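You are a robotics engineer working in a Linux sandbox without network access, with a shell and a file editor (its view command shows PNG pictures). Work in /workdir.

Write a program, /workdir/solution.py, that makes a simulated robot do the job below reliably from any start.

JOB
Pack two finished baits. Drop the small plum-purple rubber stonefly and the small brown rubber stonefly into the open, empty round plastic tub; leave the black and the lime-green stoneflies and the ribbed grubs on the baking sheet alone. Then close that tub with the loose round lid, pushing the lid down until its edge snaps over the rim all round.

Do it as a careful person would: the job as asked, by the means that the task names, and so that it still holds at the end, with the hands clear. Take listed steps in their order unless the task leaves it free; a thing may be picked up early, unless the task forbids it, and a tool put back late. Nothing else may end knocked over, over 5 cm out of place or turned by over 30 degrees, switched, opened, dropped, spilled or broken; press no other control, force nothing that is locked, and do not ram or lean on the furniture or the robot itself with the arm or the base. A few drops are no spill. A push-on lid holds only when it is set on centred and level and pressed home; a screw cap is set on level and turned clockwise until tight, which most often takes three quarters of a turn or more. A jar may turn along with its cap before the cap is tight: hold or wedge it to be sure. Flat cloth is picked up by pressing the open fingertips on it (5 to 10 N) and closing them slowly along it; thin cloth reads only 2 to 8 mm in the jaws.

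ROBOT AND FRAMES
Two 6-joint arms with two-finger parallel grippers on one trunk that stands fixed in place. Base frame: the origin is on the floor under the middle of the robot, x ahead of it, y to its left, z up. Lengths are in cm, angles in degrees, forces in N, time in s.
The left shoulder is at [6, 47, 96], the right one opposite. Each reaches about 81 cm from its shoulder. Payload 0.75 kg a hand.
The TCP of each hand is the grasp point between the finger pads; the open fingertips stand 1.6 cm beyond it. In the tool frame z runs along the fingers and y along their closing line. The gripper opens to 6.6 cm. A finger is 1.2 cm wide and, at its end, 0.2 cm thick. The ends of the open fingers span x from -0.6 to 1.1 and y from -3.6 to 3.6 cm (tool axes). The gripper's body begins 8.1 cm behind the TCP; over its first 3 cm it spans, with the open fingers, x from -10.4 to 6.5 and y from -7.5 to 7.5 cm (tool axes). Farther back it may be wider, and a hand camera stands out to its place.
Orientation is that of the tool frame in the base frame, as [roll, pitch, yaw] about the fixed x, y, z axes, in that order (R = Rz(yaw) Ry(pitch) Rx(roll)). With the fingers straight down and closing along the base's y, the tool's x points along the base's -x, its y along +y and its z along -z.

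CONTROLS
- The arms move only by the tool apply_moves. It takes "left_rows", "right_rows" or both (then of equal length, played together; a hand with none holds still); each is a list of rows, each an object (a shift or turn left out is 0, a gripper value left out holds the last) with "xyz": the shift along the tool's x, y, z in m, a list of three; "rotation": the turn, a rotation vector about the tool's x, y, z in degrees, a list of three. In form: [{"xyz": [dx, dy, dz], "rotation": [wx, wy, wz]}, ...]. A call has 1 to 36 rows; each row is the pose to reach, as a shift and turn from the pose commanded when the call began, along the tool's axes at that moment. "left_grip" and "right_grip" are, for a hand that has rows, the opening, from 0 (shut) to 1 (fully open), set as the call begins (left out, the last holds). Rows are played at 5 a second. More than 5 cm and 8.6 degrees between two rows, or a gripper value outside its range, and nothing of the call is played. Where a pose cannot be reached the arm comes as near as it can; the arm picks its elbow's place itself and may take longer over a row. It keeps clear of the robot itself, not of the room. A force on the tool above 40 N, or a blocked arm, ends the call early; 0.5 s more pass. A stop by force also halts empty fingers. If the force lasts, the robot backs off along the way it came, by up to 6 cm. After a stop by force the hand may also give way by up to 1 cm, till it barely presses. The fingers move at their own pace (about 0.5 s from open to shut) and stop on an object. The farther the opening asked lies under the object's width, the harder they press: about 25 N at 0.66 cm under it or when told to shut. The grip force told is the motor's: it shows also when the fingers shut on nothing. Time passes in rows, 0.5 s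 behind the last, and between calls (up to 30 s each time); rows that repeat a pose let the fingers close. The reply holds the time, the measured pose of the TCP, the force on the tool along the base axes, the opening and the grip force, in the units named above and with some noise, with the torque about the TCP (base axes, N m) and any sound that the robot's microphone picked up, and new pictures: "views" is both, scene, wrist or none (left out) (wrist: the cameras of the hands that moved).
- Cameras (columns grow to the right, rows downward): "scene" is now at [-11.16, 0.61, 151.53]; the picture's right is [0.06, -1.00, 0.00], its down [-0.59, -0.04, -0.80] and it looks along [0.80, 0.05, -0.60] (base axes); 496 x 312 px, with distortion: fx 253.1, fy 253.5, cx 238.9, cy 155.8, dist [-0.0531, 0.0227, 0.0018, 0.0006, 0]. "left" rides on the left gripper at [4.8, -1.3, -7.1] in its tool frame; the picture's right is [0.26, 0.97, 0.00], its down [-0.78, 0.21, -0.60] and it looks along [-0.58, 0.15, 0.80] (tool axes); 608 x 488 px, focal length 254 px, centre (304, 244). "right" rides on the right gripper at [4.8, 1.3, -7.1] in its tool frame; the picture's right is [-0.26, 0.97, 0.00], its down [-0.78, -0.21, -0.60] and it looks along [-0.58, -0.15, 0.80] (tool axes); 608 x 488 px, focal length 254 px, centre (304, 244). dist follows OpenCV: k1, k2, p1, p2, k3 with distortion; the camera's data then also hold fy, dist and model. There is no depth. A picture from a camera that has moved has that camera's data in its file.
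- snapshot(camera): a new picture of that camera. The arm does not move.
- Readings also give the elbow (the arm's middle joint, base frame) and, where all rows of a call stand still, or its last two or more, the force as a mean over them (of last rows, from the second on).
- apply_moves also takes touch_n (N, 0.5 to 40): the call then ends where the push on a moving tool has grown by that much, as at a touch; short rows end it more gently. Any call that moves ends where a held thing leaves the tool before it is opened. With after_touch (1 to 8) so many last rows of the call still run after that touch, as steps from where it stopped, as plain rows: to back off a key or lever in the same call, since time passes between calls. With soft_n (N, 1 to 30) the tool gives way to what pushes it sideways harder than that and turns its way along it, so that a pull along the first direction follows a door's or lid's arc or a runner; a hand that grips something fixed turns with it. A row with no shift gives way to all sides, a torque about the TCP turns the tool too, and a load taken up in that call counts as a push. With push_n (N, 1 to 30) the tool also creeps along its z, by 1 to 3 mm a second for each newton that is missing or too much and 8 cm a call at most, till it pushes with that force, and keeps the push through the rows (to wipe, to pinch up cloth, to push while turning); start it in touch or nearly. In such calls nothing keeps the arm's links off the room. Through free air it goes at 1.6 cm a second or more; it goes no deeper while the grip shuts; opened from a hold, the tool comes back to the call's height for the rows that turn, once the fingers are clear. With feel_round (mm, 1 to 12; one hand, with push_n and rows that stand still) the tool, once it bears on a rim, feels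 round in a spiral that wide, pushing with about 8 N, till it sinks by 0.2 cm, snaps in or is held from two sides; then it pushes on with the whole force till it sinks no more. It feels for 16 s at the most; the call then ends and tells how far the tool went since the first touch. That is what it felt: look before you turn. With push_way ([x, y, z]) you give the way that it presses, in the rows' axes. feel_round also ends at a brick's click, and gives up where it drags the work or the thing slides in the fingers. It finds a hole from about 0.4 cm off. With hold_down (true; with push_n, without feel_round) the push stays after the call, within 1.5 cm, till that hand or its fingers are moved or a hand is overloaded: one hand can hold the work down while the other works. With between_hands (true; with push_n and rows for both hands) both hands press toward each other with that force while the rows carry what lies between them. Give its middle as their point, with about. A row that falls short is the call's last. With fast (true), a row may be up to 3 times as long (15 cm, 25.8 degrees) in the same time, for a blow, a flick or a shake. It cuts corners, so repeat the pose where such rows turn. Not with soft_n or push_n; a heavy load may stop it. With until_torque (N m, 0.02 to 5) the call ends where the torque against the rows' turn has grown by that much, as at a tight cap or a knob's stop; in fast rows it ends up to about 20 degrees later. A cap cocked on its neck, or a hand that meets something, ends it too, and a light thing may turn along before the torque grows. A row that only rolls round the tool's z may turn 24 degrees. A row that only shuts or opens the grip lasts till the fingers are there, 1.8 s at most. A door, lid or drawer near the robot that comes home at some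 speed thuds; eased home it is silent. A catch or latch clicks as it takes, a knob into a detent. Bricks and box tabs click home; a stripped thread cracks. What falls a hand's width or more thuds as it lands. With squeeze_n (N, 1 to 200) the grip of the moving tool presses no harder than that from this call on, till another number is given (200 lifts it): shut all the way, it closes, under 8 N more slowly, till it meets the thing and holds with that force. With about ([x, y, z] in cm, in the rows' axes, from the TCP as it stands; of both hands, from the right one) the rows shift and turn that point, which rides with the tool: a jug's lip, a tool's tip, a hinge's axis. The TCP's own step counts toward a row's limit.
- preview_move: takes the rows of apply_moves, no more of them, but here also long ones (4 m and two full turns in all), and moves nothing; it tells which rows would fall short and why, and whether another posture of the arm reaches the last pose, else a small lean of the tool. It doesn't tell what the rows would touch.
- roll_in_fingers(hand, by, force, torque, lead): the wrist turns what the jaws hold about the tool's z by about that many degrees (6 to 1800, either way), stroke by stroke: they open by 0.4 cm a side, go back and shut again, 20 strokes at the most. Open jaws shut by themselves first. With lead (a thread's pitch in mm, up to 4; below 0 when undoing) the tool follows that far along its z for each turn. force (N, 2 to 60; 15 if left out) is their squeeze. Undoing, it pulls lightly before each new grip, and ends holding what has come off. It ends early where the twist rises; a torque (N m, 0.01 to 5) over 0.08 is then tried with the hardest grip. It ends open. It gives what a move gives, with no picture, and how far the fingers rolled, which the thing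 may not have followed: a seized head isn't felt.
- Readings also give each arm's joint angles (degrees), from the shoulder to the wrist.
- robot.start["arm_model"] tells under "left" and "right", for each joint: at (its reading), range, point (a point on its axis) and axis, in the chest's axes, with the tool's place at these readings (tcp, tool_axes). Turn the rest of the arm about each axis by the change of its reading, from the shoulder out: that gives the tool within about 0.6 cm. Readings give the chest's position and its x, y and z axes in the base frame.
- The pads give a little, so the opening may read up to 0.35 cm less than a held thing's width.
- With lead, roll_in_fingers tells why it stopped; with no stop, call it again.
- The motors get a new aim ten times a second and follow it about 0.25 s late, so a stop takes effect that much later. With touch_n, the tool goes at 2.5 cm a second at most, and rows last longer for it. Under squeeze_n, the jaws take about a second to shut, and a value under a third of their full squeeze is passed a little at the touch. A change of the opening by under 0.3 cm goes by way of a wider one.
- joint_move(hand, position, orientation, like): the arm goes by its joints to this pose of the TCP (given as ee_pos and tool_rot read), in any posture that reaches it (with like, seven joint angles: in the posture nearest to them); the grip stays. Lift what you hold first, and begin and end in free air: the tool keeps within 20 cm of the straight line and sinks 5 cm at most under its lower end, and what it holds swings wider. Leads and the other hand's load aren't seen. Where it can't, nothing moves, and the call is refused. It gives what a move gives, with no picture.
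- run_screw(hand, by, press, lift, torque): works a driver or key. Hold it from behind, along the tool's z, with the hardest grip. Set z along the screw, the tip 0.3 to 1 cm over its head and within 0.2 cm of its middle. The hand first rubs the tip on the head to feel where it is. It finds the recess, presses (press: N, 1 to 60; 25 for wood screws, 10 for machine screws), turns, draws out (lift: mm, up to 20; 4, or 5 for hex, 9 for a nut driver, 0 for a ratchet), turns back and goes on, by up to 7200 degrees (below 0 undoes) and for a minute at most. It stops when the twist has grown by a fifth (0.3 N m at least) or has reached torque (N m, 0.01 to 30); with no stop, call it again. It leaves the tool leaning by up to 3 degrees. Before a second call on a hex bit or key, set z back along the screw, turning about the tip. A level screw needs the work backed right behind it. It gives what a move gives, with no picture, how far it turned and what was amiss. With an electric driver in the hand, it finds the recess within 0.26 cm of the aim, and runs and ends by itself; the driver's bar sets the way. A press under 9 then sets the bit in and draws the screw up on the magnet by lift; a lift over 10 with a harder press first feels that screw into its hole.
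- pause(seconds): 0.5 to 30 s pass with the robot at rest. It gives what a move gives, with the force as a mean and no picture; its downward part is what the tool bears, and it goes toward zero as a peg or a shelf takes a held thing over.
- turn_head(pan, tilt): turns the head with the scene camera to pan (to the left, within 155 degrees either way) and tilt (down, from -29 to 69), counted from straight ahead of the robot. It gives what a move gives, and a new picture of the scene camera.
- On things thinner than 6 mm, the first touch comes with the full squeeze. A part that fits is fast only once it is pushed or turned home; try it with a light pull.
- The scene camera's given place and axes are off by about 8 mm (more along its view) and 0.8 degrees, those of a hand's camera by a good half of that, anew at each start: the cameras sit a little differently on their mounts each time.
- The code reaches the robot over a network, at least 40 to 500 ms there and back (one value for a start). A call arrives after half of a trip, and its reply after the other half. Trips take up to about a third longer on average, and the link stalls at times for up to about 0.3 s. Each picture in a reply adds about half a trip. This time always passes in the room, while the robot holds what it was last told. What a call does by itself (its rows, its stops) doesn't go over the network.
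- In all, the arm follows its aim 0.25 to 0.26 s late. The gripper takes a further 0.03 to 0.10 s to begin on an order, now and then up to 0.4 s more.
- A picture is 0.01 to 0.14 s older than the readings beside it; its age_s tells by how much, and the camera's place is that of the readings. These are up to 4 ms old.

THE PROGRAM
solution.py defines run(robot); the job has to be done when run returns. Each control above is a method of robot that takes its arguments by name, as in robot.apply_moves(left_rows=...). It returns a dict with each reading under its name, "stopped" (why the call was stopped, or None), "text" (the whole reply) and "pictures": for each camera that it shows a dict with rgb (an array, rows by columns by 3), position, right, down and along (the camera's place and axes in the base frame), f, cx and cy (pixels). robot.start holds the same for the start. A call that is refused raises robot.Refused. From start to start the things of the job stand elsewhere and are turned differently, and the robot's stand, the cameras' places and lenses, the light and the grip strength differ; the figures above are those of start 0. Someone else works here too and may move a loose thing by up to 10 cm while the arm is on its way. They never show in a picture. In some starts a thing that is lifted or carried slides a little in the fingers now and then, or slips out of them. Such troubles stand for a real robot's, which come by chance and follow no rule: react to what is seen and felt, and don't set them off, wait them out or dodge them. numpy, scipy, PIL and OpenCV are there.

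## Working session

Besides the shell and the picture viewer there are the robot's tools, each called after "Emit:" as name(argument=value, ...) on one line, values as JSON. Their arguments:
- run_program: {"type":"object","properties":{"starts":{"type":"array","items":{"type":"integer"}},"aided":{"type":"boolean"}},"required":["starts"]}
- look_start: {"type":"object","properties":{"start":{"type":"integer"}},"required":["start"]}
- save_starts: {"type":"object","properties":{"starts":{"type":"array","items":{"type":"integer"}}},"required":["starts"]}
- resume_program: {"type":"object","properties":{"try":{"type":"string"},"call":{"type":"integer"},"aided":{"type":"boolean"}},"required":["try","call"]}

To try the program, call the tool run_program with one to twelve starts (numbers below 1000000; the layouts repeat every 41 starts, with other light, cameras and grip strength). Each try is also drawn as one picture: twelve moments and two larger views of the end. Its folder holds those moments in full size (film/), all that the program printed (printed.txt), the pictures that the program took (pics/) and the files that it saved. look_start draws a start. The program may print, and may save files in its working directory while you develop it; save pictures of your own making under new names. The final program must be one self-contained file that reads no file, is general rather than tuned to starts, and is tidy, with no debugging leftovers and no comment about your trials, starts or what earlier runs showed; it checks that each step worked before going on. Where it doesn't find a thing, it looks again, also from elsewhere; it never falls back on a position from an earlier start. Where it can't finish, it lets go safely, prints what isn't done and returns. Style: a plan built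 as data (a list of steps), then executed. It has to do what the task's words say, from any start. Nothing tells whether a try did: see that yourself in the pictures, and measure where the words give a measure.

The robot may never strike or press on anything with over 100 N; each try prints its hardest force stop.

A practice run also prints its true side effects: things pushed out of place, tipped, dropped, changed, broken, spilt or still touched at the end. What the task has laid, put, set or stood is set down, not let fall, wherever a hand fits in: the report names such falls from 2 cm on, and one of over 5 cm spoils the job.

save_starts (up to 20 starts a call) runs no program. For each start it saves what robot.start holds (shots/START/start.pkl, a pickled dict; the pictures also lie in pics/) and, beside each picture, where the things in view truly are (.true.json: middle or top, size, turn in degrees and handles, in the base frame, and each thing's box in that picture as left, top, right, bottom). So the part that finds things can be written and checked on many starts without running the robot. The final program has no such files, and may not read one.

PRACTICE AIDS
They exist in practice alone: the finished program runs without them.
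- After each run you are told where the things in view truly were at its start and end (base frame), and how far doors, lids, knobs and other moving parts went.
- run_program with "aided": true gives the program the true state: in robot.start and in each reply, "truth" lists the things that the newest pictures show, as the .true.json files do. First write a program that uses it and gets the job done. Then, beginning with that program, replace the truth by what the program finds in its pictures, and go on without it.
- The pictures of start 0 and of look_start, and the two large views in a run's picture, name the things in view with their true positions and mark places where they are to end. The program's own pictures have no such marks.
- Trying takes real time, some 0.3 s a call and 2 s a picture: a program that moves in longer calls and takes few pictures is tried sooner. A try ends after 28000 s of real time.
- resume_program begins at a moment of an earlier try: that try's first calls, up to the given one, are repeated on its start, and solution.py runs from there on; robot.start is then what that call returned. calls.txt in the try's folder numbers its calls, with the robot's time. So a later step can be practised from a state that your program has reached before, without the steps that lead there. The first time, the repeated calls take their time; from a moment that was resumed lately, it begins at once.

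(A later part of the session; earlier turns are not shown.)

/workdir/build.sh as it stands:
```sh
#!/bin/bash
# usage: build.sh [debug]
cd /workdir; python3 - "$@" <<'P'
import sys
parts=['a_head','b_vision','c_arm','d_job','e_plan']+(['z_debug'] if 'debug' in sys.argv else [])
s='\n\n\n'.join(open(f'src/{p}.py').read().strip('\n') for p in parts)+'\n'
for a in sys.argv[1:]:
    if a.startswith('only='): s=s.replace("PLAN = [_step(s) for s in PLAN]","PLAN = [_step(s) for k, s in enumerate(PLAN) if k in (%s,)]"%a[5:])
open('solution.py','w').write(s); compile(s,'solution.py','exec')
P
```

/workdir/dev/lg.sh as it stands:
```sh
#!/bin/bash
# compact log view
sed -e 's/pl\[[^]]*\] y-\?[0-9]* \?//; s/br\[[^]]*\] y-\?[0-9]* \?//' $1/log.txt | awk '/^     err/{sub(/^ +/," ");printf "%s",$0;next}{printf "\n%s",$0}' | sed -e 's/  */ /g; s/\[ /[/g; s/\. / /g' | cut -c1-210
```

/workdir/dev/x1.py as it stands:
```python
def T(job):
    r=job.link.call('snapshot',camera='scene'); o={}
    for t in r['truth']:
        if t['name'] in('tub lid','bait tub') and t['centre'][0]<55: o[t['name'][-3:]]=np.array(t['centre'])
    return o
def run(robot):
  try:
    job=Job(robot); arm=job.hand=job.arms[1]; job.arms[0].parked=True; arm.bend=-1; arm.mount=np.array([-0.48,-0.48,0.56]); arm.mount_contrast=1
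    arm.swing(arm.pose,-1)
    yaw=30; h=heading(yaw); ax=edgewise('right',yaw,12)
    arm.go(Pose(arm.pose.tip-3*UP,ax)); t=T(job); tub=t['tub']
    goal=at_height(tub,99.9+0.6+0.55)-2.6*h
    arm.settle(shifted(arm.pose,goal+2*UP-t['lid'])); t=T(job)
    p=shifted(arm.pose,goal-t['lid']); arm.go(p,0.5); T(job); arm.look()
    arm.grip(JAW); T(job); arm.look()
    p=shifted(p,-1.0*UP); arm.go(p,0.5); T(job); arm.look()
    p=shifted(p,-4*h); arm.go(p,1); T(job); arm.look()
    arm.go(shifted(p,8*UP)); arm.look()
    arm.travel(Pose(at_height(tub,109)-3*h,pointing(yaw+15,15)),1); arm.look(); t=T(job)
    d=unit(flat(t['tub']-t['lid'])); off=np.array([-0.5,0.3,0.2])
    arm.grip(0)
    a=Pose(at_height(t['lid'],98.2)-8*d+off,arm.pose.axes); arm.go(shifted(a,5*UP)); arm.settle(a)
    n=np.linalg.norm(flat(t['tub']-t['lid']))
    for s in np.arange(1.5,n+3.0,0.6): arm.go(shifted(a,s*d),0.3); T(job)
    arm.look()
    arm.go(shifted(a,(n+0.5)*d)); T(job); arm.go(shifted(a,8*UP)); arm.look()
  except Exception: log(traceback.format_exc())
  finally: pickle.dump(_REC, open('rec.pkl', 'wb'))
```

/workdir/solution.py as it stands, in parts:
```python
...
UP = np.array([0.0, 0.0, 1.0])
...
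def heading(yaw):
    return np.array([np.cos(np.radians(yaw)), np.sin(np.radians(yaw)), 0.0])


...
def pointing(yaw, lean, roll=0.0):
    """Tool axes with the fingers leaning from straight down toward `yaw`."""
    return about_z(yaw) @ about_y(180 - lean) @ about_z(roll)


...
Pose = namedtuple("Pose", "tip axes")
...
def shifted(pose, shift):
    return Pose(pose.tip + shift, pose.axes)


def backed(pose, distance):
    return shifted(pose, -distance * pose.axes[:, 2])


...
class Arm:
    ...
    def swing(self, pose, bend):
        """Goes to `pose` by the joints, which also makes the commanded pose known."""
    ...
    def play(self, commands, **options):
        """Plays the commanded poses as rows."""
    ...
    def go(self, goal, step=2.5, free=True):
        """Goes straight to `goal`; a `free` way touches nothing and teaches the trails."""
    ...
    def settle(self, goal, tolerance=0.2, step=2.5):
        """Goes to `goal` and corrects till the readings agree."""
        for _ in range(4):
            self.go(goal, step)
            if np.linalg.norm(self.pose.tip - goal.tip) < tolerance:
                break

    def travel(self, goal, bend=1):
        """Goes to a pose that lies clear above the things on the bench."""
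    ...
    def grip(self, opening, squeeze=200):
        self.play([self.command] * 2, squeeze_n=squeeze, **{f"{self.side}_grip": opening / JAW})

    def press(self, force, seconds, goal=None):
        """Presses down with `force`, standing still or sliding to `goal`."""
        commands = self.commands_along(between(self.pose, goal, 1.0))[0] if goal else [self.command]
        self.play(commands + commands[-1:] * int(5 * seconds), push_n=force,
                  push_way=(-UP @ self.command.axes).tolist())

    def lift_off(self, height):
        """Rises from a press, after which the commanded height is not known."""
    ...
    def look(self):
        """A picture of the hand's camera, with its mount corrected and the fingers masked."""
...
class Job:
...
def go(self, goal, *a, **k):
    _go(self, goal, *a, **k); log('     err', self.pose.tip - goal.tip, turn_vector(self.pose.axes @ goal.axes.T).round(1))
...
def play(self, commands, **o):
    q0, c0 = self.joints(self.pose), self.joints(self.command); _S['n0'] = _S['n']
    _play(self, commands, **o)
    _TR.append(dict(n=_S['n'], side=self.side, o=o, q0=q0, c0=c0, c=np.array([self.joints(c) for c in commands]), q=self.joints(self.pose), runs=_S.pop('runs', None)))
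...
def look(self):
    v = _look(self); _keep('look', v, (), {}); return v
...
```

```bash
cd /workdir; R=$(ls -d runs/* | tail -1); echo $R; dev/lg.sh $R | grep -v mount_off
```

```text
runs/014_start1

#1 t117 r jm tip [23.54 7.8 108.89] op 6.61 q [91 19 88 96 -59 12.]
#2 t118 r r5 tip [23.6 7.93 111.04] op 6.61 q [91 18 84 99 -60 6.] err [0.07 0.14 -0.96] [-0.6 0.3 -0.4]
#3 t123 r jm tip [30.59 -46.88 115.42] op 6.61 q [0 -16 86 -180 -112 -180.]
#4 t124 r r4 tip [29.47 -47.05 116.51] op 6.61 q [-0 -19 86 0 112 -1.] err [-0.53 -0.05 0.51] [0.1 -1 0.6]
#5 snapshot scene tub[32.2, 14.2, 97.0] t0 lid[29.6, 12.5, 100.0] t13
#6 t125 l jm tip [29.93 47.13 116.23] op 6.6 q [0 -18 85 0 112 0.]
#7 t130 l r17 tip [30.07 13.93 109.79] op 6.6 q [-54 8 70 0 97 0.] err [0.17 -0.05 -0.17] [0 -0.2 -0.1]
#8 snapshot left tub[32.2, 14.2, 97.0] t0 lid[29.6, 12.5, 100.0] t13
#9 t134 l r18 tip [25.95 10.74 106.77] op 6.6 q [-60 12 70 -0 99 -91.] err [-0.19 0.04 -0.23] [0.5 0.6 -0 ]
#10 snapshot left tub[32.2, 14.2, 97.0] t0 lid[29.6, 12.5, 100.0] t13
#11 snapshot scene tub[32.2, 14.2, 97.0] t0 lid[29.6, 12.5, 100.0] t13
#12 t137 l r2 {'left_grip': 0.0} tip [25.83 10.76 106.56] op 0.0 q [-61 12 71 -0 99 -91.]
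#13 t139 l r6 tip [21.99 7.32 103.37] op 0.0 q [-67 14 73 -0 94 -97.] err [-0.12 0.15 -0.03] [0.4 0.1 -0 ]
#14 t141 l r5 tip [22.25 7.23 98.39] op 0.0 q [-67 15 81 -0 85 -97.] err [0.15 0.06 -0.01] [0.3 0.1 -0 ]
#15 t143 l r8 tip [23.44 8.05 97.8 ] op 0.0 q [-65 15 83 -1 84 -95.] err [0.08 0.06 -0.6 ] [0.5 0.4 -0.1]
#16 snapshot scene tub[32.2, 14.2, 97.0] t0 lid[29.6, 12.5, 100.0] t13
#17 t145 l r6 tip [24.02 8.17 98.71] op 0.0 q [-64 14 82 -0 84 -95.] err [0.16 -0.16 0.31] [-0.5 -0.4 0.2]
#18 snapshot scene tub[32.3, 14.2, 97.0] t0 lid[29.8, 12.6, 100.0] t13
#19 t147 l r6 tip [24.43 8.59 98.57] op 0.0 q [-64 14 83 -0 84 -94.] err [0.06 -0.06 0.17] [-0.2 -0.1 0.2]
#20 snapshot scene tub[32.6, 14.5, 97.0] t0 lid[30.1, 12.9, 100.1] t14
#21 t150 l r6 tip [24.82 9 98.21] op 0.0 q [-63 14 84 -0 84 -93.] err [-0.04 0.02 -0.19] [-0 -0 -0.3]
#22 snapshot scene tub[32.9, 14.7, 97.0] t0 lid[30.6, 13.2, 100.3] t19
#23 t152 l r6 tip [25.38 9.1 98.69] op 0.0 q [-62 14 83 -0 84 -92.] err [0.01 -0.21 0.29] [-0.3 -0.2 0.2]
#24 snapshot scene tub[33.3, 15.0, 97.0] t0 lid[31.1, 13.5, 100.0] t12
#25 t154 l r6 tip [25.92 9.68 98.31] op 0.0 q [-61 14 84 -0 83 -91.] err [0.05 0.05 -0.09] [-0.2 -0.1 0.2]
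#26 snapshot scene tub[33.8, 15.3, 97.0] t0 lid[31.6, 13.9, 100.3] t18
#27 t156 l r5 tip [26.4 9.83 98.52] op 0.0 q [-61 14 83 -0 84 -90.] err [0.03 -0.14 0.12] [-0.2 -0.1 -0.2]
#28 snapshot scene tub[34.2, 15.6, 97.0] t0 lid[32.1, 14.2, 100.1] t13
#29 t158 l r6 tip [26.95 10.23 98.49] op 0.0 q [-60 14 83 -0 84 -89.] err [0.08 -0.06 0.09] [-0.2 -0.1 -0.2]
#30 snapshot scene tub[34.6, 15.9, 97.0] t0 lid[32.7, 14.6, 100.2] t14
#31 snapshot left tub[34.6, 15.9, 97.0] t0 lid[32.7, 14.6, 100.2] t14
#32 t160 l r4 tip [25.31 8.97 98.53] op 0.0 q [-62 14 83 -0 84 -92.] err [0.19 -0.18 0.13] [-0.4 -0.2 -0.2]
#33 snapshot scene tub[34.6, 15.9, 97.0] t0 lid[32.7, 14.7, 100.1] t11
#34 t163 l r7 tip [22.06 7.14 106.52] op 0.0 q [-67 15 66 -0 100 -98.] err [-0.05 -0.03 0.12] [-0.3 -0.2 0.3]
#35 snapshot left tub[34.6, 15.9, 97.0] t0 lid[32.7, 14.7, 100.1] t11
```

```bash
cd /workdir; python3 - <<'E'
s=open('dev/x1.py').read()
a=s.index("    job=Job(robot)"); b=s.index("  except Exception")
s=s[:a]+'''    job=Job(robot); A=job.arms[1]; A.bend=-1; A.parked=True; B=job.hand=job.arms[0]; h=heading(30)
    A.swing(A.pose,-1); t=T(job)
    off=np.array([-0.8,-0.95,0.2])
    p=Pose(t['lid']+2.5*h+off,pointing(-50,0))
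    B.travel(backed(p,11)); B.look(); B.grip(0); B.settle(shifted(p,1.5*UP),0.3); T(job)
    B.play([B.command]*10,push_n=2,push_way=(-UP@B.command.axes).tolist(),hold_down=True); T(job)
    job.hand=A; g=A.pose
    for s in (1,2,3,4):
        A.go(shifted(g,-s*h+0.1*s*UP),0.5,free=False); T(job); A.look()
    A.go(shifted(g,-8*h+4*UP)); T(job); A.look()
    job.hand=B; B.lift_off(3); T(job); B.look()
    t=T(job); B.grip(5.3)
    for yaw in (-50,40,-5,-95):
        B.settle(Pose(t['lid']+off+2*UP,pointing(yaw,0)),0.3); B.press(18,3); T(job); B.lift_off(2); T(job)
'''+s[b:]
open('dev/x3.py','w').write(s)
E
./build.sh debug; cat dev/x3.py >> solution.py
```

```text
(no output)
```

Emit:
resume_program(try="012_start1", call=58, aided=true)

```text
start 1: the program ran to its end; ended at 175 s after 54 calls; force stops 0; side effects: tub tipped; tub was pushed out of place; tub is still touched; tub/cap is still touched; picture: runs/015_start1/film.png
truly, at the start (base frame, cm): plum stonefly middle [48.0, 14.9, 94.3], turned 144.0 degrees; bait tub middle [32.2, 14.1, 97.0], turned 81.0 degrees; brown stonefly middle [45.3, 20.6, 94.3], turned -118.0 degrees; jug cap middle [61.9, 17.0, 101.2], turned -90.0 degrees; tub lid middle [42.0, -5.0, 94.6], turned -90.0 degrees; tool drawer middle [43.6, -32.4, 83.5], slid to 0.0 (shut 0.0, open 30.0); tub lid middle [62.9, 14.7, 99.9], turned -90.0 degrees; hook drawer middle [43.6, 10.4, 83.5], slid to 0.0 (shut 0.0, open 30.0); plastisol puck middle [62.9, 14.7, 96.7], turned -90.0 degrees; bait tub middle [62.9, 14.7, 97.4], turned -90.0 degrees; chartreuse bottle cap middle [56.0, -82.0, 108.0], turned -90.0 degrees
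truly, at the end (base frame, cm): plum stonefly middle [48.0, 14.9, 94.3], turned 144.0 degrees; bait tub middle [20.7, 11.3, 86.6], turned 104.0 degrees; brown stonefly middle [45.3, 20.6, 94.3], turned -118.0 degrees; tub lid middle [10.3, 14.9, 83.9], turned 69.0 degrees; hook drawer middle [43.6, 10.4, 83.5], slid to -0.0 (shut 0.0, open 30.0); jug cap middle [61.9, 17.0, 101.2], turned -90.0 degrees; tub lid middle [62.9, 14.7, 99.9], turned -90.0 degrees; plastisol puck middle [62.9, 14.7, 96.7], turned -90.0 degrees; bait tub middle [62.9, 14.7, 97.4], turned -90.0 degrees
truly, parts that move: tool drawer slides from 0 (shut) to 300 (open) mm: 0 at the start, 0 to 0 on the way, 0 at the end; hook drawer slides from 0 (shut) to 300 (open) mm: 0 at the start, 0 to 0 on the way, -0 at the end
```

```bash
cd /workdir; R=$(ls -d runs/* | tail -1); echo $R; dev/lg.sh $R | grep -v mount_off | sed 's/ q \[[^]]*\]//'
```

```text
runs/015_start1

#1 t110 r jm tip [29.04 11.46 102.02] op 2.2
#2 snapshot scene tub[31.0, 13.5, 97.0] t0 lid[32.0, 14.3, 100.6] t15
#3 t111 l jm tip [29.9 47.13 116.25] op 6.6
#4 t115 l r17 tip [33.24 14.51 111.64] op 6.6 err [-0.13 -0.09 -0.16] [0.1 0.2 -0.3]
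#5 snapshot left tub[31.0, 13.5, 97.0] t0 lid[32.0, 14.3, 100.5] t14
#6 t118 l r2 {'left_grip': 0.0} tip [33.21 14.44 111.64] op 0.0
#7 t120 l r7 tip [33.5 14.73 101.76] op 0.0 err [0.13 0.13 -0.54] [0.8 0.4 0.3]
#8 t121 l r4 tip [33.58 14.43 102.64] op 0.0 err [0.21 -0.17 0.34] [-0.8 -0.5 0.1]
#9 t123 l r4 tip [33.27 14.75 102.02] op 0.0 err [-0.09 0.15 -0.28] [0.9 0.3 -0.1]
#10 t124 l r4 tip [33.61 14.53 102.49] op 0.0 err [0.24 -0.07 0.19] [-0.7 -0.2 -0.1]
#11 snapshot scene tub[31.0, 13.5, 97.0] t0 lid[32.0, 14.3, 100.4] t13
#12 t127 l r10 {'push_n': 2} tip [33.75 14.41 101.67] op 0.0
#13 snapshot scene tub[31.0, 13.5, 97.0] t0 lid[32.0, 14.3, 100.4] t12
#14 t129 r r6 tip [27.97 11 100.97] op 2.17 err [-0.17 0.09 -0.65] [-0.7 -0 0 ]
#15 snapshot scene tub[30.6, 13.4, 97.4] t7 lid[31.3, 14.0, 100.7] t3
#16 snapshot right tub[30.6, 13.4, 97.4] t7 lid[31.3, 14.0, 100.7] t3
#17 t132 r r6 tip [27.18 10.36 101.19] op 2.21 err [-0.1 -0.05 -0.53] [-0.3 0.2 -0.3]
#18 snapshot scene tub[30.3, 13.2, 97.0] t0 lid[30.4, 13.5, 100.3] t9
#19 snapshot right tub[30.3, 13.2, 97.0] t0 lid[30.4, 13.5, 100.3] t9
#20 t134 r r6 tip [26.34 9.82 101.81] op 2.21 err [-0.07 -0.09 -0.01] [0 0.1 0 ]
#21 snapshot scene tub[29.8, 12.9, 97.0] t0 lid[29.6, 12.9, 100.6] t12
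#22 snapshot right tub[29.8, 12.9, 97.0] t0 lid[29.6, 12.9, 100.6] t12
#23 t137 r r5 tip [25.53 9.34 101.78] op 2.21 err [-0.02 -0.07 -0.14] [0.1 0.2 0.1]
#24 snapshot scene tub[28.9, 12.4, 97.0] t0 lid[28.7, 12.5, 100.6] t12
#25 snapshot right tub[28.9, 12.4, 97.0] t0 lid[28.7, 12.4, 100.6] t12
#26 t139 r r6 tip [22.01 7.18 105.3 ] op 2.21 err [-0.07 -0.23 -0.22] [-0.4 0.3 -0.1]
#27 snapshot scene tub[20.7, 9.7, 86.7] t29 lid[22.4, 9.7, 98.4] t84
#28 snapshot right tub[20.6, 10.0, 86.7] t34 lid[18.0, 13.8, 91.3] t134
#29 t142 l r4 tip [33.65 14.49 103.23] op 0.0
#30 t142 l jm tip [33.64 14.5 103.18] op 0.0
#31 snapshot scene tub[20.7, 10.0, 86.6] t35 lid[16.5, 15.6, 87.6] t136
#32 snapshot left tub[20.7, 10.0, 86.6] t35 lid[16.5, 15.6, 87.6] t136
#33 snapshot scene tub[20.7, 10.0, 86.6] t35 lid[16.4, 15.6, 87.6] t136
#34 t145 l r2 {'left_grip': 0.8030303030303031} tip [33.64 14.51 102.85] op 5.29
#35 t148 l r12 tip [16.56 14.83 89.92] op 5.29 err [0.96 0.18 0.12] [-0.5 -0.7 3.6]
#36 t149 l r4 tip [16.23 14.86 89.93] op 5.29 err [0.63 0.21 0.13] [0.3 -0 3.8]
#37 t151 l r4 tip [16.01 14.97 89.77] op 5.29 err [0.41 0.32 -0.03] [0.6 0.1 2.5]
#38 t152 l r4 tip [15.84 14.91 90.1 ] op 5.29 err [0.24 0.26 0.3 ] [-0.3 -0.1 1.2]
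#39 t156 l r16 {'push_n': 18} tip [13.6 13.81 84.95] op 5.29
#40 snapshot scene tub[20.7, 9.5, 86.5] t46 lid[10.4, 14.6, 83.9] t180
#41 t158 l r3 tip [13.48 14.43 85.45] op 5.29
#42 t159 l r2 tip [13.44 14.41 86.95] op 5.29
#43 t160 l jm tip [13.46 14.42 86.92] op 5.29
#44 snapshot scene tub[20.7, 9.5, 86.5] t45 lid[10.4, 14.6, 83.9] t180
#45 t165 l r20 tip [15.9 14.45 90.32] op 5.29 err [0.3 -0.2 0.52] [-0.8 -0.5 -0.3]
#46 t166 l r4 tip [13.41 14.18 89.77] op 5.29 err [-2.19 -0.47 -0.03] [0 0.3 -3.4]
#47 t168 l r4 tip [15.54 14.62 89.74] op 5.29 err [-0.06 -0.03 -0.06] [0.1 -0 -4.2]
#48 t170 l r16 {'push_n': 18} tip [15.84 14.28 84.24] op 5.35 left hand out of reach, approached as far as the arm can: row 11 (row 11: the arm would meet the robot's body; short by 0.0
#49 snapshot scene tub[20.7, 10.4, 86.6] t43 lid[10.5, 14.6, 84.2] t175
#50 t172 l r3 tip [15.68 14.92 84.44] op 5.26
#51 t173 l r2 tip [15.66 15.02 85.99] op 5.26
#52 t174 l jm tip [15.65 15.02 85.97] op 5.26
#53 snapshot scene tub[20.7, 11.3, 86.6] t39 lid[10.3, 14.9, 83.9] t180
Traceback (most recent call last):
 File "solution.py", line 484, in call
 self.reply = {**self.reply, **getattr(self.robot, control)(**arguments)}
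 ~~~~~~~~~~~~~~~~~~~~~~~~~~~~^^^^^^^^^^^^^
Refused: row 3 steps farther than a row can; nothing moved

The above exception was the direct cause of the following exception:

Traceback (most recent call last):
 File "solution.py", line 1154, in run
 B.settle(Pose(t['lid']+off+2*UP,pointing(yaw,0)),0.3); B.press(18,3); T(job); B.lift_off(2); T(job)
 ~~~~~~~~^^^^^^^^^^^^^^^^^^^^^^^^^^^^^^^^^^^^^^^^^^^^^
 File "solution.py", line 572, in settle
 self.go(goal, step)
 ~~~~~~~^^^^^^^^^^^^
 File "solution.py", line 1080, in go
 _go(self, goal, *a, **k); log(' err', self.pose.tip - goal.tip, turn_vector(self.pose.axes @ goal.axes.T).round(1))
 ~~~^^^^^^^^^^^^^^^^^^^^^
 File "solution.py", line 563, in go
 self.play(commands + commands[-1:] * 2)
 ~~~~~~~~~^^^^^^^^^^^^^^^^^^^^^^^^^^^^^^
 File "solution.py", line 1090, in play
 _play(self, commands, **o)
 ~~~~~^^^^^^^^^^^^^^^^^^^^^
 File "solution.py", line 536, in play
 reply = self.link.call("apply_moves", **{f"{self.side}_rows": rows}, **options)
 File "solution.py", line 1068, in call
 r = _call(self, control, **a); _S['n'] += 1
 File "solution.py", line 486, in call
 raise Trouble(f"{control} was refused: {refusal}") from refusal
<run_path>.Trouble: apply_moves was refused: row 3 steps farther than a row can; nothing moved
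```

```bash
cd /workdir; ls; ls runs; cat build.sh; wc -l src/*.py dev/*.py; cat src/a_head.py
```

```text
build.sh
dev
pics
runs
shots
solution.py
src
start0
002_start1
004_start1
005_start1
006_start1
006_start13
006_start2
007_start1
008_start1
009_start1
010_start1
011_start1
012_start1
013_start1
014_start1
015_start1
#!/bin/bash
# usage: build.sh [debug]
cd /workdir; python3 - "$@" <<'P'
import sys
parts=['a_head','b_vision','c_arm','d_job','e_plan']+(['z_debug'] if 'debug' in sys.argv else [])
s='\n\n\n'.join(open(f'src/{p}.py').read().strip('\n') for p in parts)+'\n'
for a in sys.argv[1:]:
    if a.startswith('only='): s=s.replace("PLAN = [_step(s) for s in PLAN]","PLAN = [_step(s) for k, s in enumerate(PLAN) if k in (%s,)]"%a[5:])
open('solution.py','w').write(s); compile(s,'solution.py','exec')
P
  124 src/a_head.py
  260 src/b_vision.py
  239 src/c_arm.py
  377 src/d_job.py
   35 src/e_plan.py
   92 src/z_debug.py
   46 dev/fing.py
   36 dev/fing2.py
   15 dev/fr.py
   15 dev/geo.py
   72 dev/lib0.py
   11 dev/mont.py
   30 dev/rec.py
   42 dev/rf.py
   12 dev/t_kin.py
   13 dev/t_plan.py
   17 dev/t_scene.py
   14 dev/table.py
   28 dev/x1.py
   18 dev/x2.py
   23 dev/x3.py
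 1519 total
"""Pack the plum and the brown stonefly into the open tub and snap its lid on.

The lid is wider than the jaws, so it is slid over the bench's front edge, pinched
there, hooked over the tub's far rim, let down and pressed until it snaps.
Lengths are in cm, angles in degrees, and places in the robot's base frame.
"""
from collections import Counter, namedtuple
from itertools import product

import cv2
import numpy as np
from scipy.ndimage import gaussian_filter, map_coordinates
from scipy.optimize import least_squares
from scipy.spatial.transform import Rotation

UP = np.array([0.0, 0.0, 1.0])
BENCH = 94.0  # height datum of the bench top; each hand is levelled against it by sight

# Round things, as (radius, height) of the circles that make their outline.
LID = ((5.7, 0.0), (5.7, 0.1), (5.52, 1.1))
TUB = ((4.1, 0.1), (5.1, 5.55), (5.1, 5.85))
LID_RADIUS, LID_HEIGHT, LID_DEPTH = 5.7, 1.2, 0.9
TUB_RADIUS, TUB_HEIGHT, TUB_FLOOR_RADIUS = 5.1, 5.9, 4.0

# The hand, in its tool frame.
JAW = 6.6
TIP = np.array([0.4, 0.0, 1.6])  # middle between the fingers' ends
TIP_X = (0.94, -0.09)  # corners of a finger's end
FLARE = (0.195, 0.5, -0.18)  # growth per cm behind the end: camera side, outward, far side

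# The arms: six joints each, with the elbow above and a ball wrist.
SHOULDER = {"left": np.array([6.0, 47.0, 96.0]), "right": np.array([6.0, -47.0, 96.0])}
JOINT_SIGNS = {"left": np.array([-1, 1, 1, -1, 1, -1]), "right": np.ones(6)}
JOINT_LOW = np.array([-170, -100, 17, -170, -100, -170])
JOINT_HIGH = np.array([170, 67, 160, 170, 123, 170])
UPPER_ARM, FOREARM, ELBOW_OFFSET = 30.59, 30.0, 11.23
HAND = np.array([0.0, 0.0, 20.0])  # from the wrist to the TCP
EASY_REACH = 57.0  # of the wrist, with the elbow well bent
PARK = np.array([24.0, 0.0, 20.0])  # from the shoulder
TRAVEL_HEIGHT = BENCH + 18

WORK_MIDDLE, WORK_RADIUS = np.array([45.0, 0.0, BENCH]), 45.0  # what the arms reach
SEARCH = ((9, 0), (5, 14), (-6, 14), (5, 28), (-6, 28), (-9, 0), (5, -14), (-6, -14), (16, 14))
LOOK_DISTANCE = 11.0
FLY_OPENING, RELEASE_OPENING, FLY_SQUEEZE = 3.0, 1.6, 15
SLIDE_OPENING, PRESS_OPENING, LID_RELEASE_OPENING = 2.6, 5.3, 2.2
BRINK = 2.1  # how far the lid's middle stays on the bench when its rim hangs over
BITE = 1.7  # how far the fingertips reach over the lid's rim
PINCH_PITCH, HOOK_PITCH = 6, 18
OVERSHOOT, HOOK_DEPTH = 1.2, 0.55  # of the lid's far skirt, beyond and below the tub's rim


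class Trouble(Exception):
    """A step did not work; the plan says where to take the job up again."""


# ---------------------------------------------------------------- geometry

def unit(v):
    return np.asarray(v, float) / np.linalg.norm(v)


def flat(v):
    return np.array([v[0], v[1], 0.0])


def at_height(p, z):
    return np.array([p[0], p[1], z])


def heading(yaw):
    return np.array([np.cos(np.radians(yaw)), np.sin(np.radians(yaw)), 0.0])


def bearing(v):
    return np.degrees(np.arctan2(v[1], v[0]))


def wrap(angle, period=360.0):
    return (angle + period / 2) % period - period / 2


def turn(vector):
    return Rotation.from_rotvec(vector, degrees=True).as_matrix()


def turn_vector(matrix):
    return Rotation.from_matrix(matrix).as_rotvec(degrees=True)


def tilt_to(axis):
    """The small rotation that takes the upright to `axis`."""
    return turn(np.degrees(np.cross(UP, axis)))


def about_y(angle):
    c, s = np.cos(np.radians(angle)), np.sin(np.radians(angle))
    return np.array([[c, 0, s], [0, 1, 0], [-s, 0, c]])


def about_z(angle):
    c, s = np.cos(np.radians(angle)), np.sin(np.radians(angle))
    return np.array([[c, -s, 0], [s, c, 0], [0, 0, 1]])


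def pointing(yaw, lean, roll=0.0):
    """Tool axes with the fingers leaning from straight down toward `yaw`."""
    return about_z(yaw) @ about_y(180 - lean) @ about_z(roll)


def circles(shape, count):
    a = np.linspace(0, 2 * np.pi, count, endpoint=False)
    return np.concatenate([np.c_[r * np.cos(a), r * np.sin(a), np.full(count, z)]
                           for r, z in shape])


def grid(*axes):
    return np.stack(np.meshgrid(*axes, indexing="ij"), -1).reshape(-1, len(axes))


def span(half, step):
    return np.arange(-half, half + step / 2, step)
```

```bash
cd /workdir; cat src/b_vision.py
```

```text
# ---------------------------------------------------------------- pictures

Round = namedtuple("Round", "foot axis support")  # support: share of the outline seen
Fly = namedtuple("Fly", "kind place yaw length")
Edge = namedtuple("Edge", "point inward")


def sample(image, uv):
    return map_coordinates(image, [uv[..., 1], uv[..., 0]], order=1, mode="nearest")


def ramp(x, low, high):
    return np.clip((x - low) / (high - low), 0, 1)


def disc(diameter):
    size = int(diameter) // 2 * 2 + 1
    return cv2.getStructuringElement(cv2.MORPH_ELLIPSE, (size, size))


class View:
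    """A picture with its camera; `hidden` marks the pixels that the hand covers."""

    def __init__(self, picture, position=None, axes=None):
        self.lens = picture
        self.position = np.array(picture["position"] if position is None else position, float)
        self.axes = camera_axes(picture) if axes is None else axes
        self.rgb = picture["rgb"].astype(np.float32)
        smooth = cv2.GaussianBlur(self.rgb, (0, 0), 0.8)
        red, blue = smooth[..., 0], smooth[..., 2]
        self.warmth = (red - blue) / (red + blue + 20)
        self.value = smooth.max(2)
        self.blue = blue
        wood = (self.warmth > 0.13) & (self.value > 120)
        self.wood_warmth = np.median(self.warmth[wood]) if wood.any() else 0.3
        self.wood_value = np.percentile(self.value[wood], 70) if wood.any() else 220.0
        self.wood = ramp(self.warmth / self.wood_warmth, 0.35, 0.65) * ramp(
            self.value / self.wood_value, 0.25, 0.4)
        self.hidden = np.zeros(self.value.shape, np.uint8)

    def project(self, points):
        """Pixels of the points; those behind the camera land far outside the picture."""
        local = (np.asarray(points, float) - self.position) @ self.axes
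        depth = np.maximum(local[..., 2], 0.05)
        x, y = local[..., 0] / depth, local[..., 1] / depth
        if self.lens.get("dist") is not None:
            k1, k2, p1, p2, k3 = self.lens["dist"]
            r2 = np.minimum(x * x + y * y, 3.0)
            gain = 1 + r2 * (k1 + r2 * (k2 + r2 * k3))
            x, y = (x * gain + 2 * p1 * x * y + p2 * (r2 + 2 * x * x),
                    y * gain + p1 * (r2 + 2 * y * y) + 2 * p2 * x * y)
        return np.stack([self.lens["cx"] + self.lens["f"] * x,
                         self.lens["cy"] + self.lens.get("fy", self.lens["f"]) * y], -1)

    def sees(self, uv):
        rows, columns = self.value.shape
        inside = ((uv > 2) & (uv < [columns - 3, rows - 3])).all(-1)
        return inside & (sample(self.hidden.astype(np.float32), uv) < 0.01)

    def hide(self, points):
        """Marks the convex hull of the points as covered."""
        uv = np.clip(self.project(points), -5000, 5000).astype(np.int32)
        mask = cv2.fillConvexPoly(np.zeros_like(self.hidden), cv2.convexHull(uv), 1)
        self.hidden |= cv2.dilate(mask, disc(7))

    def level_by(self, thing):
        """Turns the camera about the foot of `thing` so that this stands upright."""
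        rotation = tilt_to(thing.axis).T
        self.position = thing.foot + rotation @ (self.position - thing.foot)
        self.axes = rotation @ self.axes


def camera_axes(picture):
    return np.column_stack([picture["right"], picture["down"], picture["along"]])


def finger_corners(side, opening, back):
    """A finger's outline: from `back` cm behind its end, round the end, and back."""
    near = np.array([TIP_X[0], side * opening / 2, TIP[2]])
    far = np.array([TIP_X[1], side * opening / 2, TIP[2]])
    return np.array([near + back * np.array([FLARE[0], side * FLARE[1], -1]), near,
                     far, far + back * np.array([FLARE[2], 0, -1])])


def mount_offset(view, opening):
    """How far a hand camera truly sits from its given place, judged by the fingers' edges.

    `view` is in the tool frame. Returns the offset and the contrast that it explains.
    """
    points, ahead = [], []
    for side in (-1, 1):
        corners = finger_corners(side, opening, 1.5)[::side]
        for (a, b), t in product(zip(corners, corners[1:]), np.linspace(0.1, 0.9, 8)):
            points.append(a + (b - a) * t)
            ahead.append(a + (b - a) * (t + 0.01))
    shade = np.log(view.rgb.max(2) + 15)
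    best = np.zeros(3)
    for half, step, gap in ((1.6, 0.2, 4.0), (0.3, 0.06, 1.5), (0.08, 0.02, 1.0)):
        offsets = best + grid(*[span(half, step)] * 3)
        uv = view.project(np.array(points) - offsets[:, None])
        along = view.project(np.array(ahead) - offsets[:, None]) - uv
        out = along[..., ::-1] * [-gap, gap] / np.linalg.norm(along, axis=-1, keepdims=True)
        blurred = gaussian_filter(shade, gap / 2)
        contrast = np.tanh((sample(blurred, uv + out) - sample(blurred, uv - out)) / 0.9).mean(1)
        best = offsets[contrast.argmax()]
    return best, contrast.max()


def spot_round(view, shape, feet):
    """The foot among `feet` at which `shape` best stands out from bare wood, and its score."""
    directions = circles(((1, 0),), 20)[:, :2]
    uv = view.project(feet[:, None] + circles(shape[:1] + shape[-1:], 24))
    outline = np.take_along_axis(uv, (uv @ directions.T).argmax(1)[..., None], 1)
    middle = outline.mean(1, keepdims=True)

    def ring(scale):
        pixels = middle + scale * (outline - middle)
        return pixels, view.sees(pixels)

    def mean(image, scale):
        pixels, seen = ring(scale)
        return (sample(image, pixels) * seen).sum(1) / (seen.sum(1) + 1.5)

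    plastic = (1 - view.wood) * ramp(view.value / view.wood_value, 0.18, 0.3)
    if shape is TUB:
        colour = plastic * ramp(view.blue / view.wood_value, 0.95, 0.75) * ramp(
            view.warmth / view.wood_warmth, 0.25, -0.05)
    else:
        colour = plastic * ramp(view.blue / view.wood_value, 0.5, 0.8)
    score = (mean(colour, 0.87) * (mean(plastic, 0.6) + mean(plastic, 0.3)) / 2
             * (mean(view.wood, 1.17) + mean(view.wood, 1.35)) / 2)
    return feet[score.argmax()], score.max()


def hull_samples(uv, count):
    """Evenly spaced points on the convex hull of `uv`, with their outward normals."""
    hull = cv2.convexHull(uv.astype(np.float32))[:, 0]
    hull = np.vstack([hull, hull[:1]])
    way = np.r_[0, np.cumsum(np.linalg.norm(np.diff(hull, axis=0), axis=1))]
    steps = np.linspace(0, way[-1], count, endpoint=False)

    def at(s):
        return np.stack([np.interp(s % way[-1], way, hull[:, k]) for k in (0, 1)], -1)

    points = at(steps)
    normals = (at(steps + 3) - at(steps - 3))[:, ::-1] * [1, -1]
    normals /= np.linalg.norm(normals, axis=1, keepdims=True) + 1e-9
    return points, normals * np.sign(((points - points.mean(0)) * normals).sum())


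def outline_edges(view, uv, reach, count):
    """Where grey or blue plastic meets wood, within `reach` pixels of the hull of `uv`."""
    points, normals = hull_samples(uv, count)
    steps = span(reach + 1.5, 0.5)
    lines = points[:, None] + steps[:, None] * normals[:, None]
    warmth, wood = sample(view.warmth, lines), sample(view.wood, lines)
    seen = view.sees(lines) & (sample(view.value, lines) > 0.2 * view.wood_value)
    rise = (warmth[:, 6:] - warmth[:, :-6]) * (wood[:, 6:] > 0.5) * seen[:, 6:] * seen[:, :-6]
    rows, peak = np.arange(count)[:, None], rise.argmax(1)[:, None]
    near = np.clip(peak + np.arange(-3, 4), 0, rise.shape[1] - 1)
    weight = np.maximum(rise[rows, near] - 0.5 * rise[rows, peak], 0) + 1e-9
    shift = (steps[3:-3][near] * weight).sum(1) / weight.sum(1)
    good = rise.max(1) > 0.25 * view.wood_warmth
    return (points + normals * shift[:, None])[good], normals[good]


def fit_round(view, shape, foot, height_doubt, tilt_doubt):
    """Fits the pose of `shape`, thought to stand upright near `foot`, to its outline."""
    body, count = circles(shape, 120), 120
    first = np.r_[foot, 0.0, 0.0]
    doubt = np.array([3.0, 3.0, height_doubt, tilt_doubt, tilt_doubt])

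    def pixels(pose):
        return view.project(body @ turn([pose[3], pose[4], 0]).T + pose[:3])

    def gaps(pose):
        return (edges * normals).sum(1) - (normals @ pixels(pose).T).max(1)

    pose = first
    scale = view.lens["f"] / np.linalg.norm(foot - view.position)
    for reach in (1.6 * scale, 0.8 * scale, 0.3 * scale, 0.15 * scale):
        reach = int(np.clip(reach, 2, 40))
        edges, normals = outline_edges(view, pixels(pose), reach, count)
        if len(edges) < 15:
            return Round(foot, UP, 0.0)
        noise = max(0.7, reach / 6)
        pose = least_squares(
            lambda x: np.r_[0.35 * np.arcsinh(2 * gaps(x) / noise), (x - first) / doubt], pose).x
    return Round(pose[:3], turn([pose[3], pose[4], 0]) @ UP,
                 (abs(gaps(pose)) < 1.2).sum() / count)


def find_round(view, shape, near, radius, height_doubt, tilt_doubt):
    """The lid or the tub within `radius` of the foot point `near`, or None."""
    offsets = grid(span(radius, 1.0), span(radius, 1.0), [0.0])
    foot, score = spot_round(view, shape, near + offsets[np.hypot(*offsets.T[:2]) <= radius])
    if score < 0.15:
        return None
    found = fit_round(view, shape, foot, height_doubt, tilt_doubt)
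    return found if found.support > 0.3 else None


def find_front_edge(view, near, yaws, farthest):
    """The nearest line on the robot's side of `near` at which the lit bench top ends."""
    shade = np.log(cv2.GaussianBlur(view.rgb[..., 0], (0, 0), 0.6) + 10)
    distances, sideways = np.arange(-1, farthest, 0.1), span(24, 1.0)
    best = None
    for yaw in yaws:
        inward, along = heading(yaw), heading(yaw + 90)
        uv = view.project(near - distances[:, None, None] * inward + sideways[:, None] * along)
        light, wood, seen = sample(shade, uv), sample(view.wood, uv), view.sees(uv)
        seen = seen[:-8] & seen[8:]
        lit = wood * (light > np.log(0.7 * view.wood_value))
        drop = np.clip(light[:-8] - light[8:], -0.3, 0.3) * lit[:-8] * seen
        strength = drop.sum(1) / (seen.sum(1) + 10)
        weight = np.convolve(strength, np.ones(7) / 7, "same") * (1 - distances[4:-4] / 80)
        k = weight.argmax()
        if strength[k] > 0.035 and (best is None or weight[k] > best[0]):
            best = weight[k], Edge(near - distances[k + 4] * inward, inward)


def find_flies(view, middle, half, in_tub=False):
    """The stoneflies within `half` of `middle`: small dark bodies on wood or the tub's floor."""
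    scale = 10
    axis = span(half, 1 / scale)
    places = (middle + grid(axis, axis, [0.6 if in_tub else 0.4])).reshape(len(axis), -1, 3)
    uv = view.project(places)
    seen = view.sees(uv)
    if in_tub:
        seen &= np.linalg.norm(flat(middle) - places * [1, 1, 0], axis=-1) < TUB_FLOOR_RADIUS + 0.5
    map_u, map_v = np.clip(uv, -10, 2000).astype(np.float32).transpose(2, 0, 1)
    top = cv2.GaussianBlur(cv2.remap(view.rgb, map_u, map_v, cv2.INTER_LINEAR), (0, 0), 1.0)
    wood = cv2.remap(view.wood.astype(np.float32), map_u, map_v, cv2.INTER_LINEAR)
    ground = cv2.medianBlur(np.clip(top, 0, 255).astype(np.uint8), 35).astype(np.float32) + 5
    ratio = (top + 5) / ground
    dark = (1 - ratio[..., 1]) * seen
    count, labels = cv2.connectedComponents((dark > 0.15).astype(np.uint8))
    flies = []
    for label in np.flatnonzero(np.bincount(labels.ravel(), minlength=count) > 40)[1:]:
        blob = labels == label
        depth = np.percentile(dark[blob], 90)
        body = cv2.morphologyEx((blob & (dark > 0.55 * depth)).astype(np.uint8),
                                cv2.MORPH_OPEN, disc(3)).astype(bool)
        if depth < 0.22 or not 0.5 < body.sum() / scale ** 2 < 5.0:
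            continue
        around = cv2.dilate(body.astype(np.uint8), disc(2.4 * scale)).astype(bool) & ~blob & seen
        if not in_tub and (around.sum() < 100 or wood[around].mean() < 0.7):
            continue
        points = places[body][:, :2]
        spreads, ways = np.linalg.eigh(np.cov(points.T))
        width, length = np.sqrt(12 * spreads)
        red, green, blue = ratio[body].mean(0)
        plum = ((red + blue) / 2 - green) / (1 - green) > 0.22
        if 1.3 < length < 5.0 and width < 2.0:
            flies.append(Fly("plum" if plum else "brown", np.r_[points.mean(0), middle[2]],
                             bearing(ways[:, 1]), length))
    return flies
```

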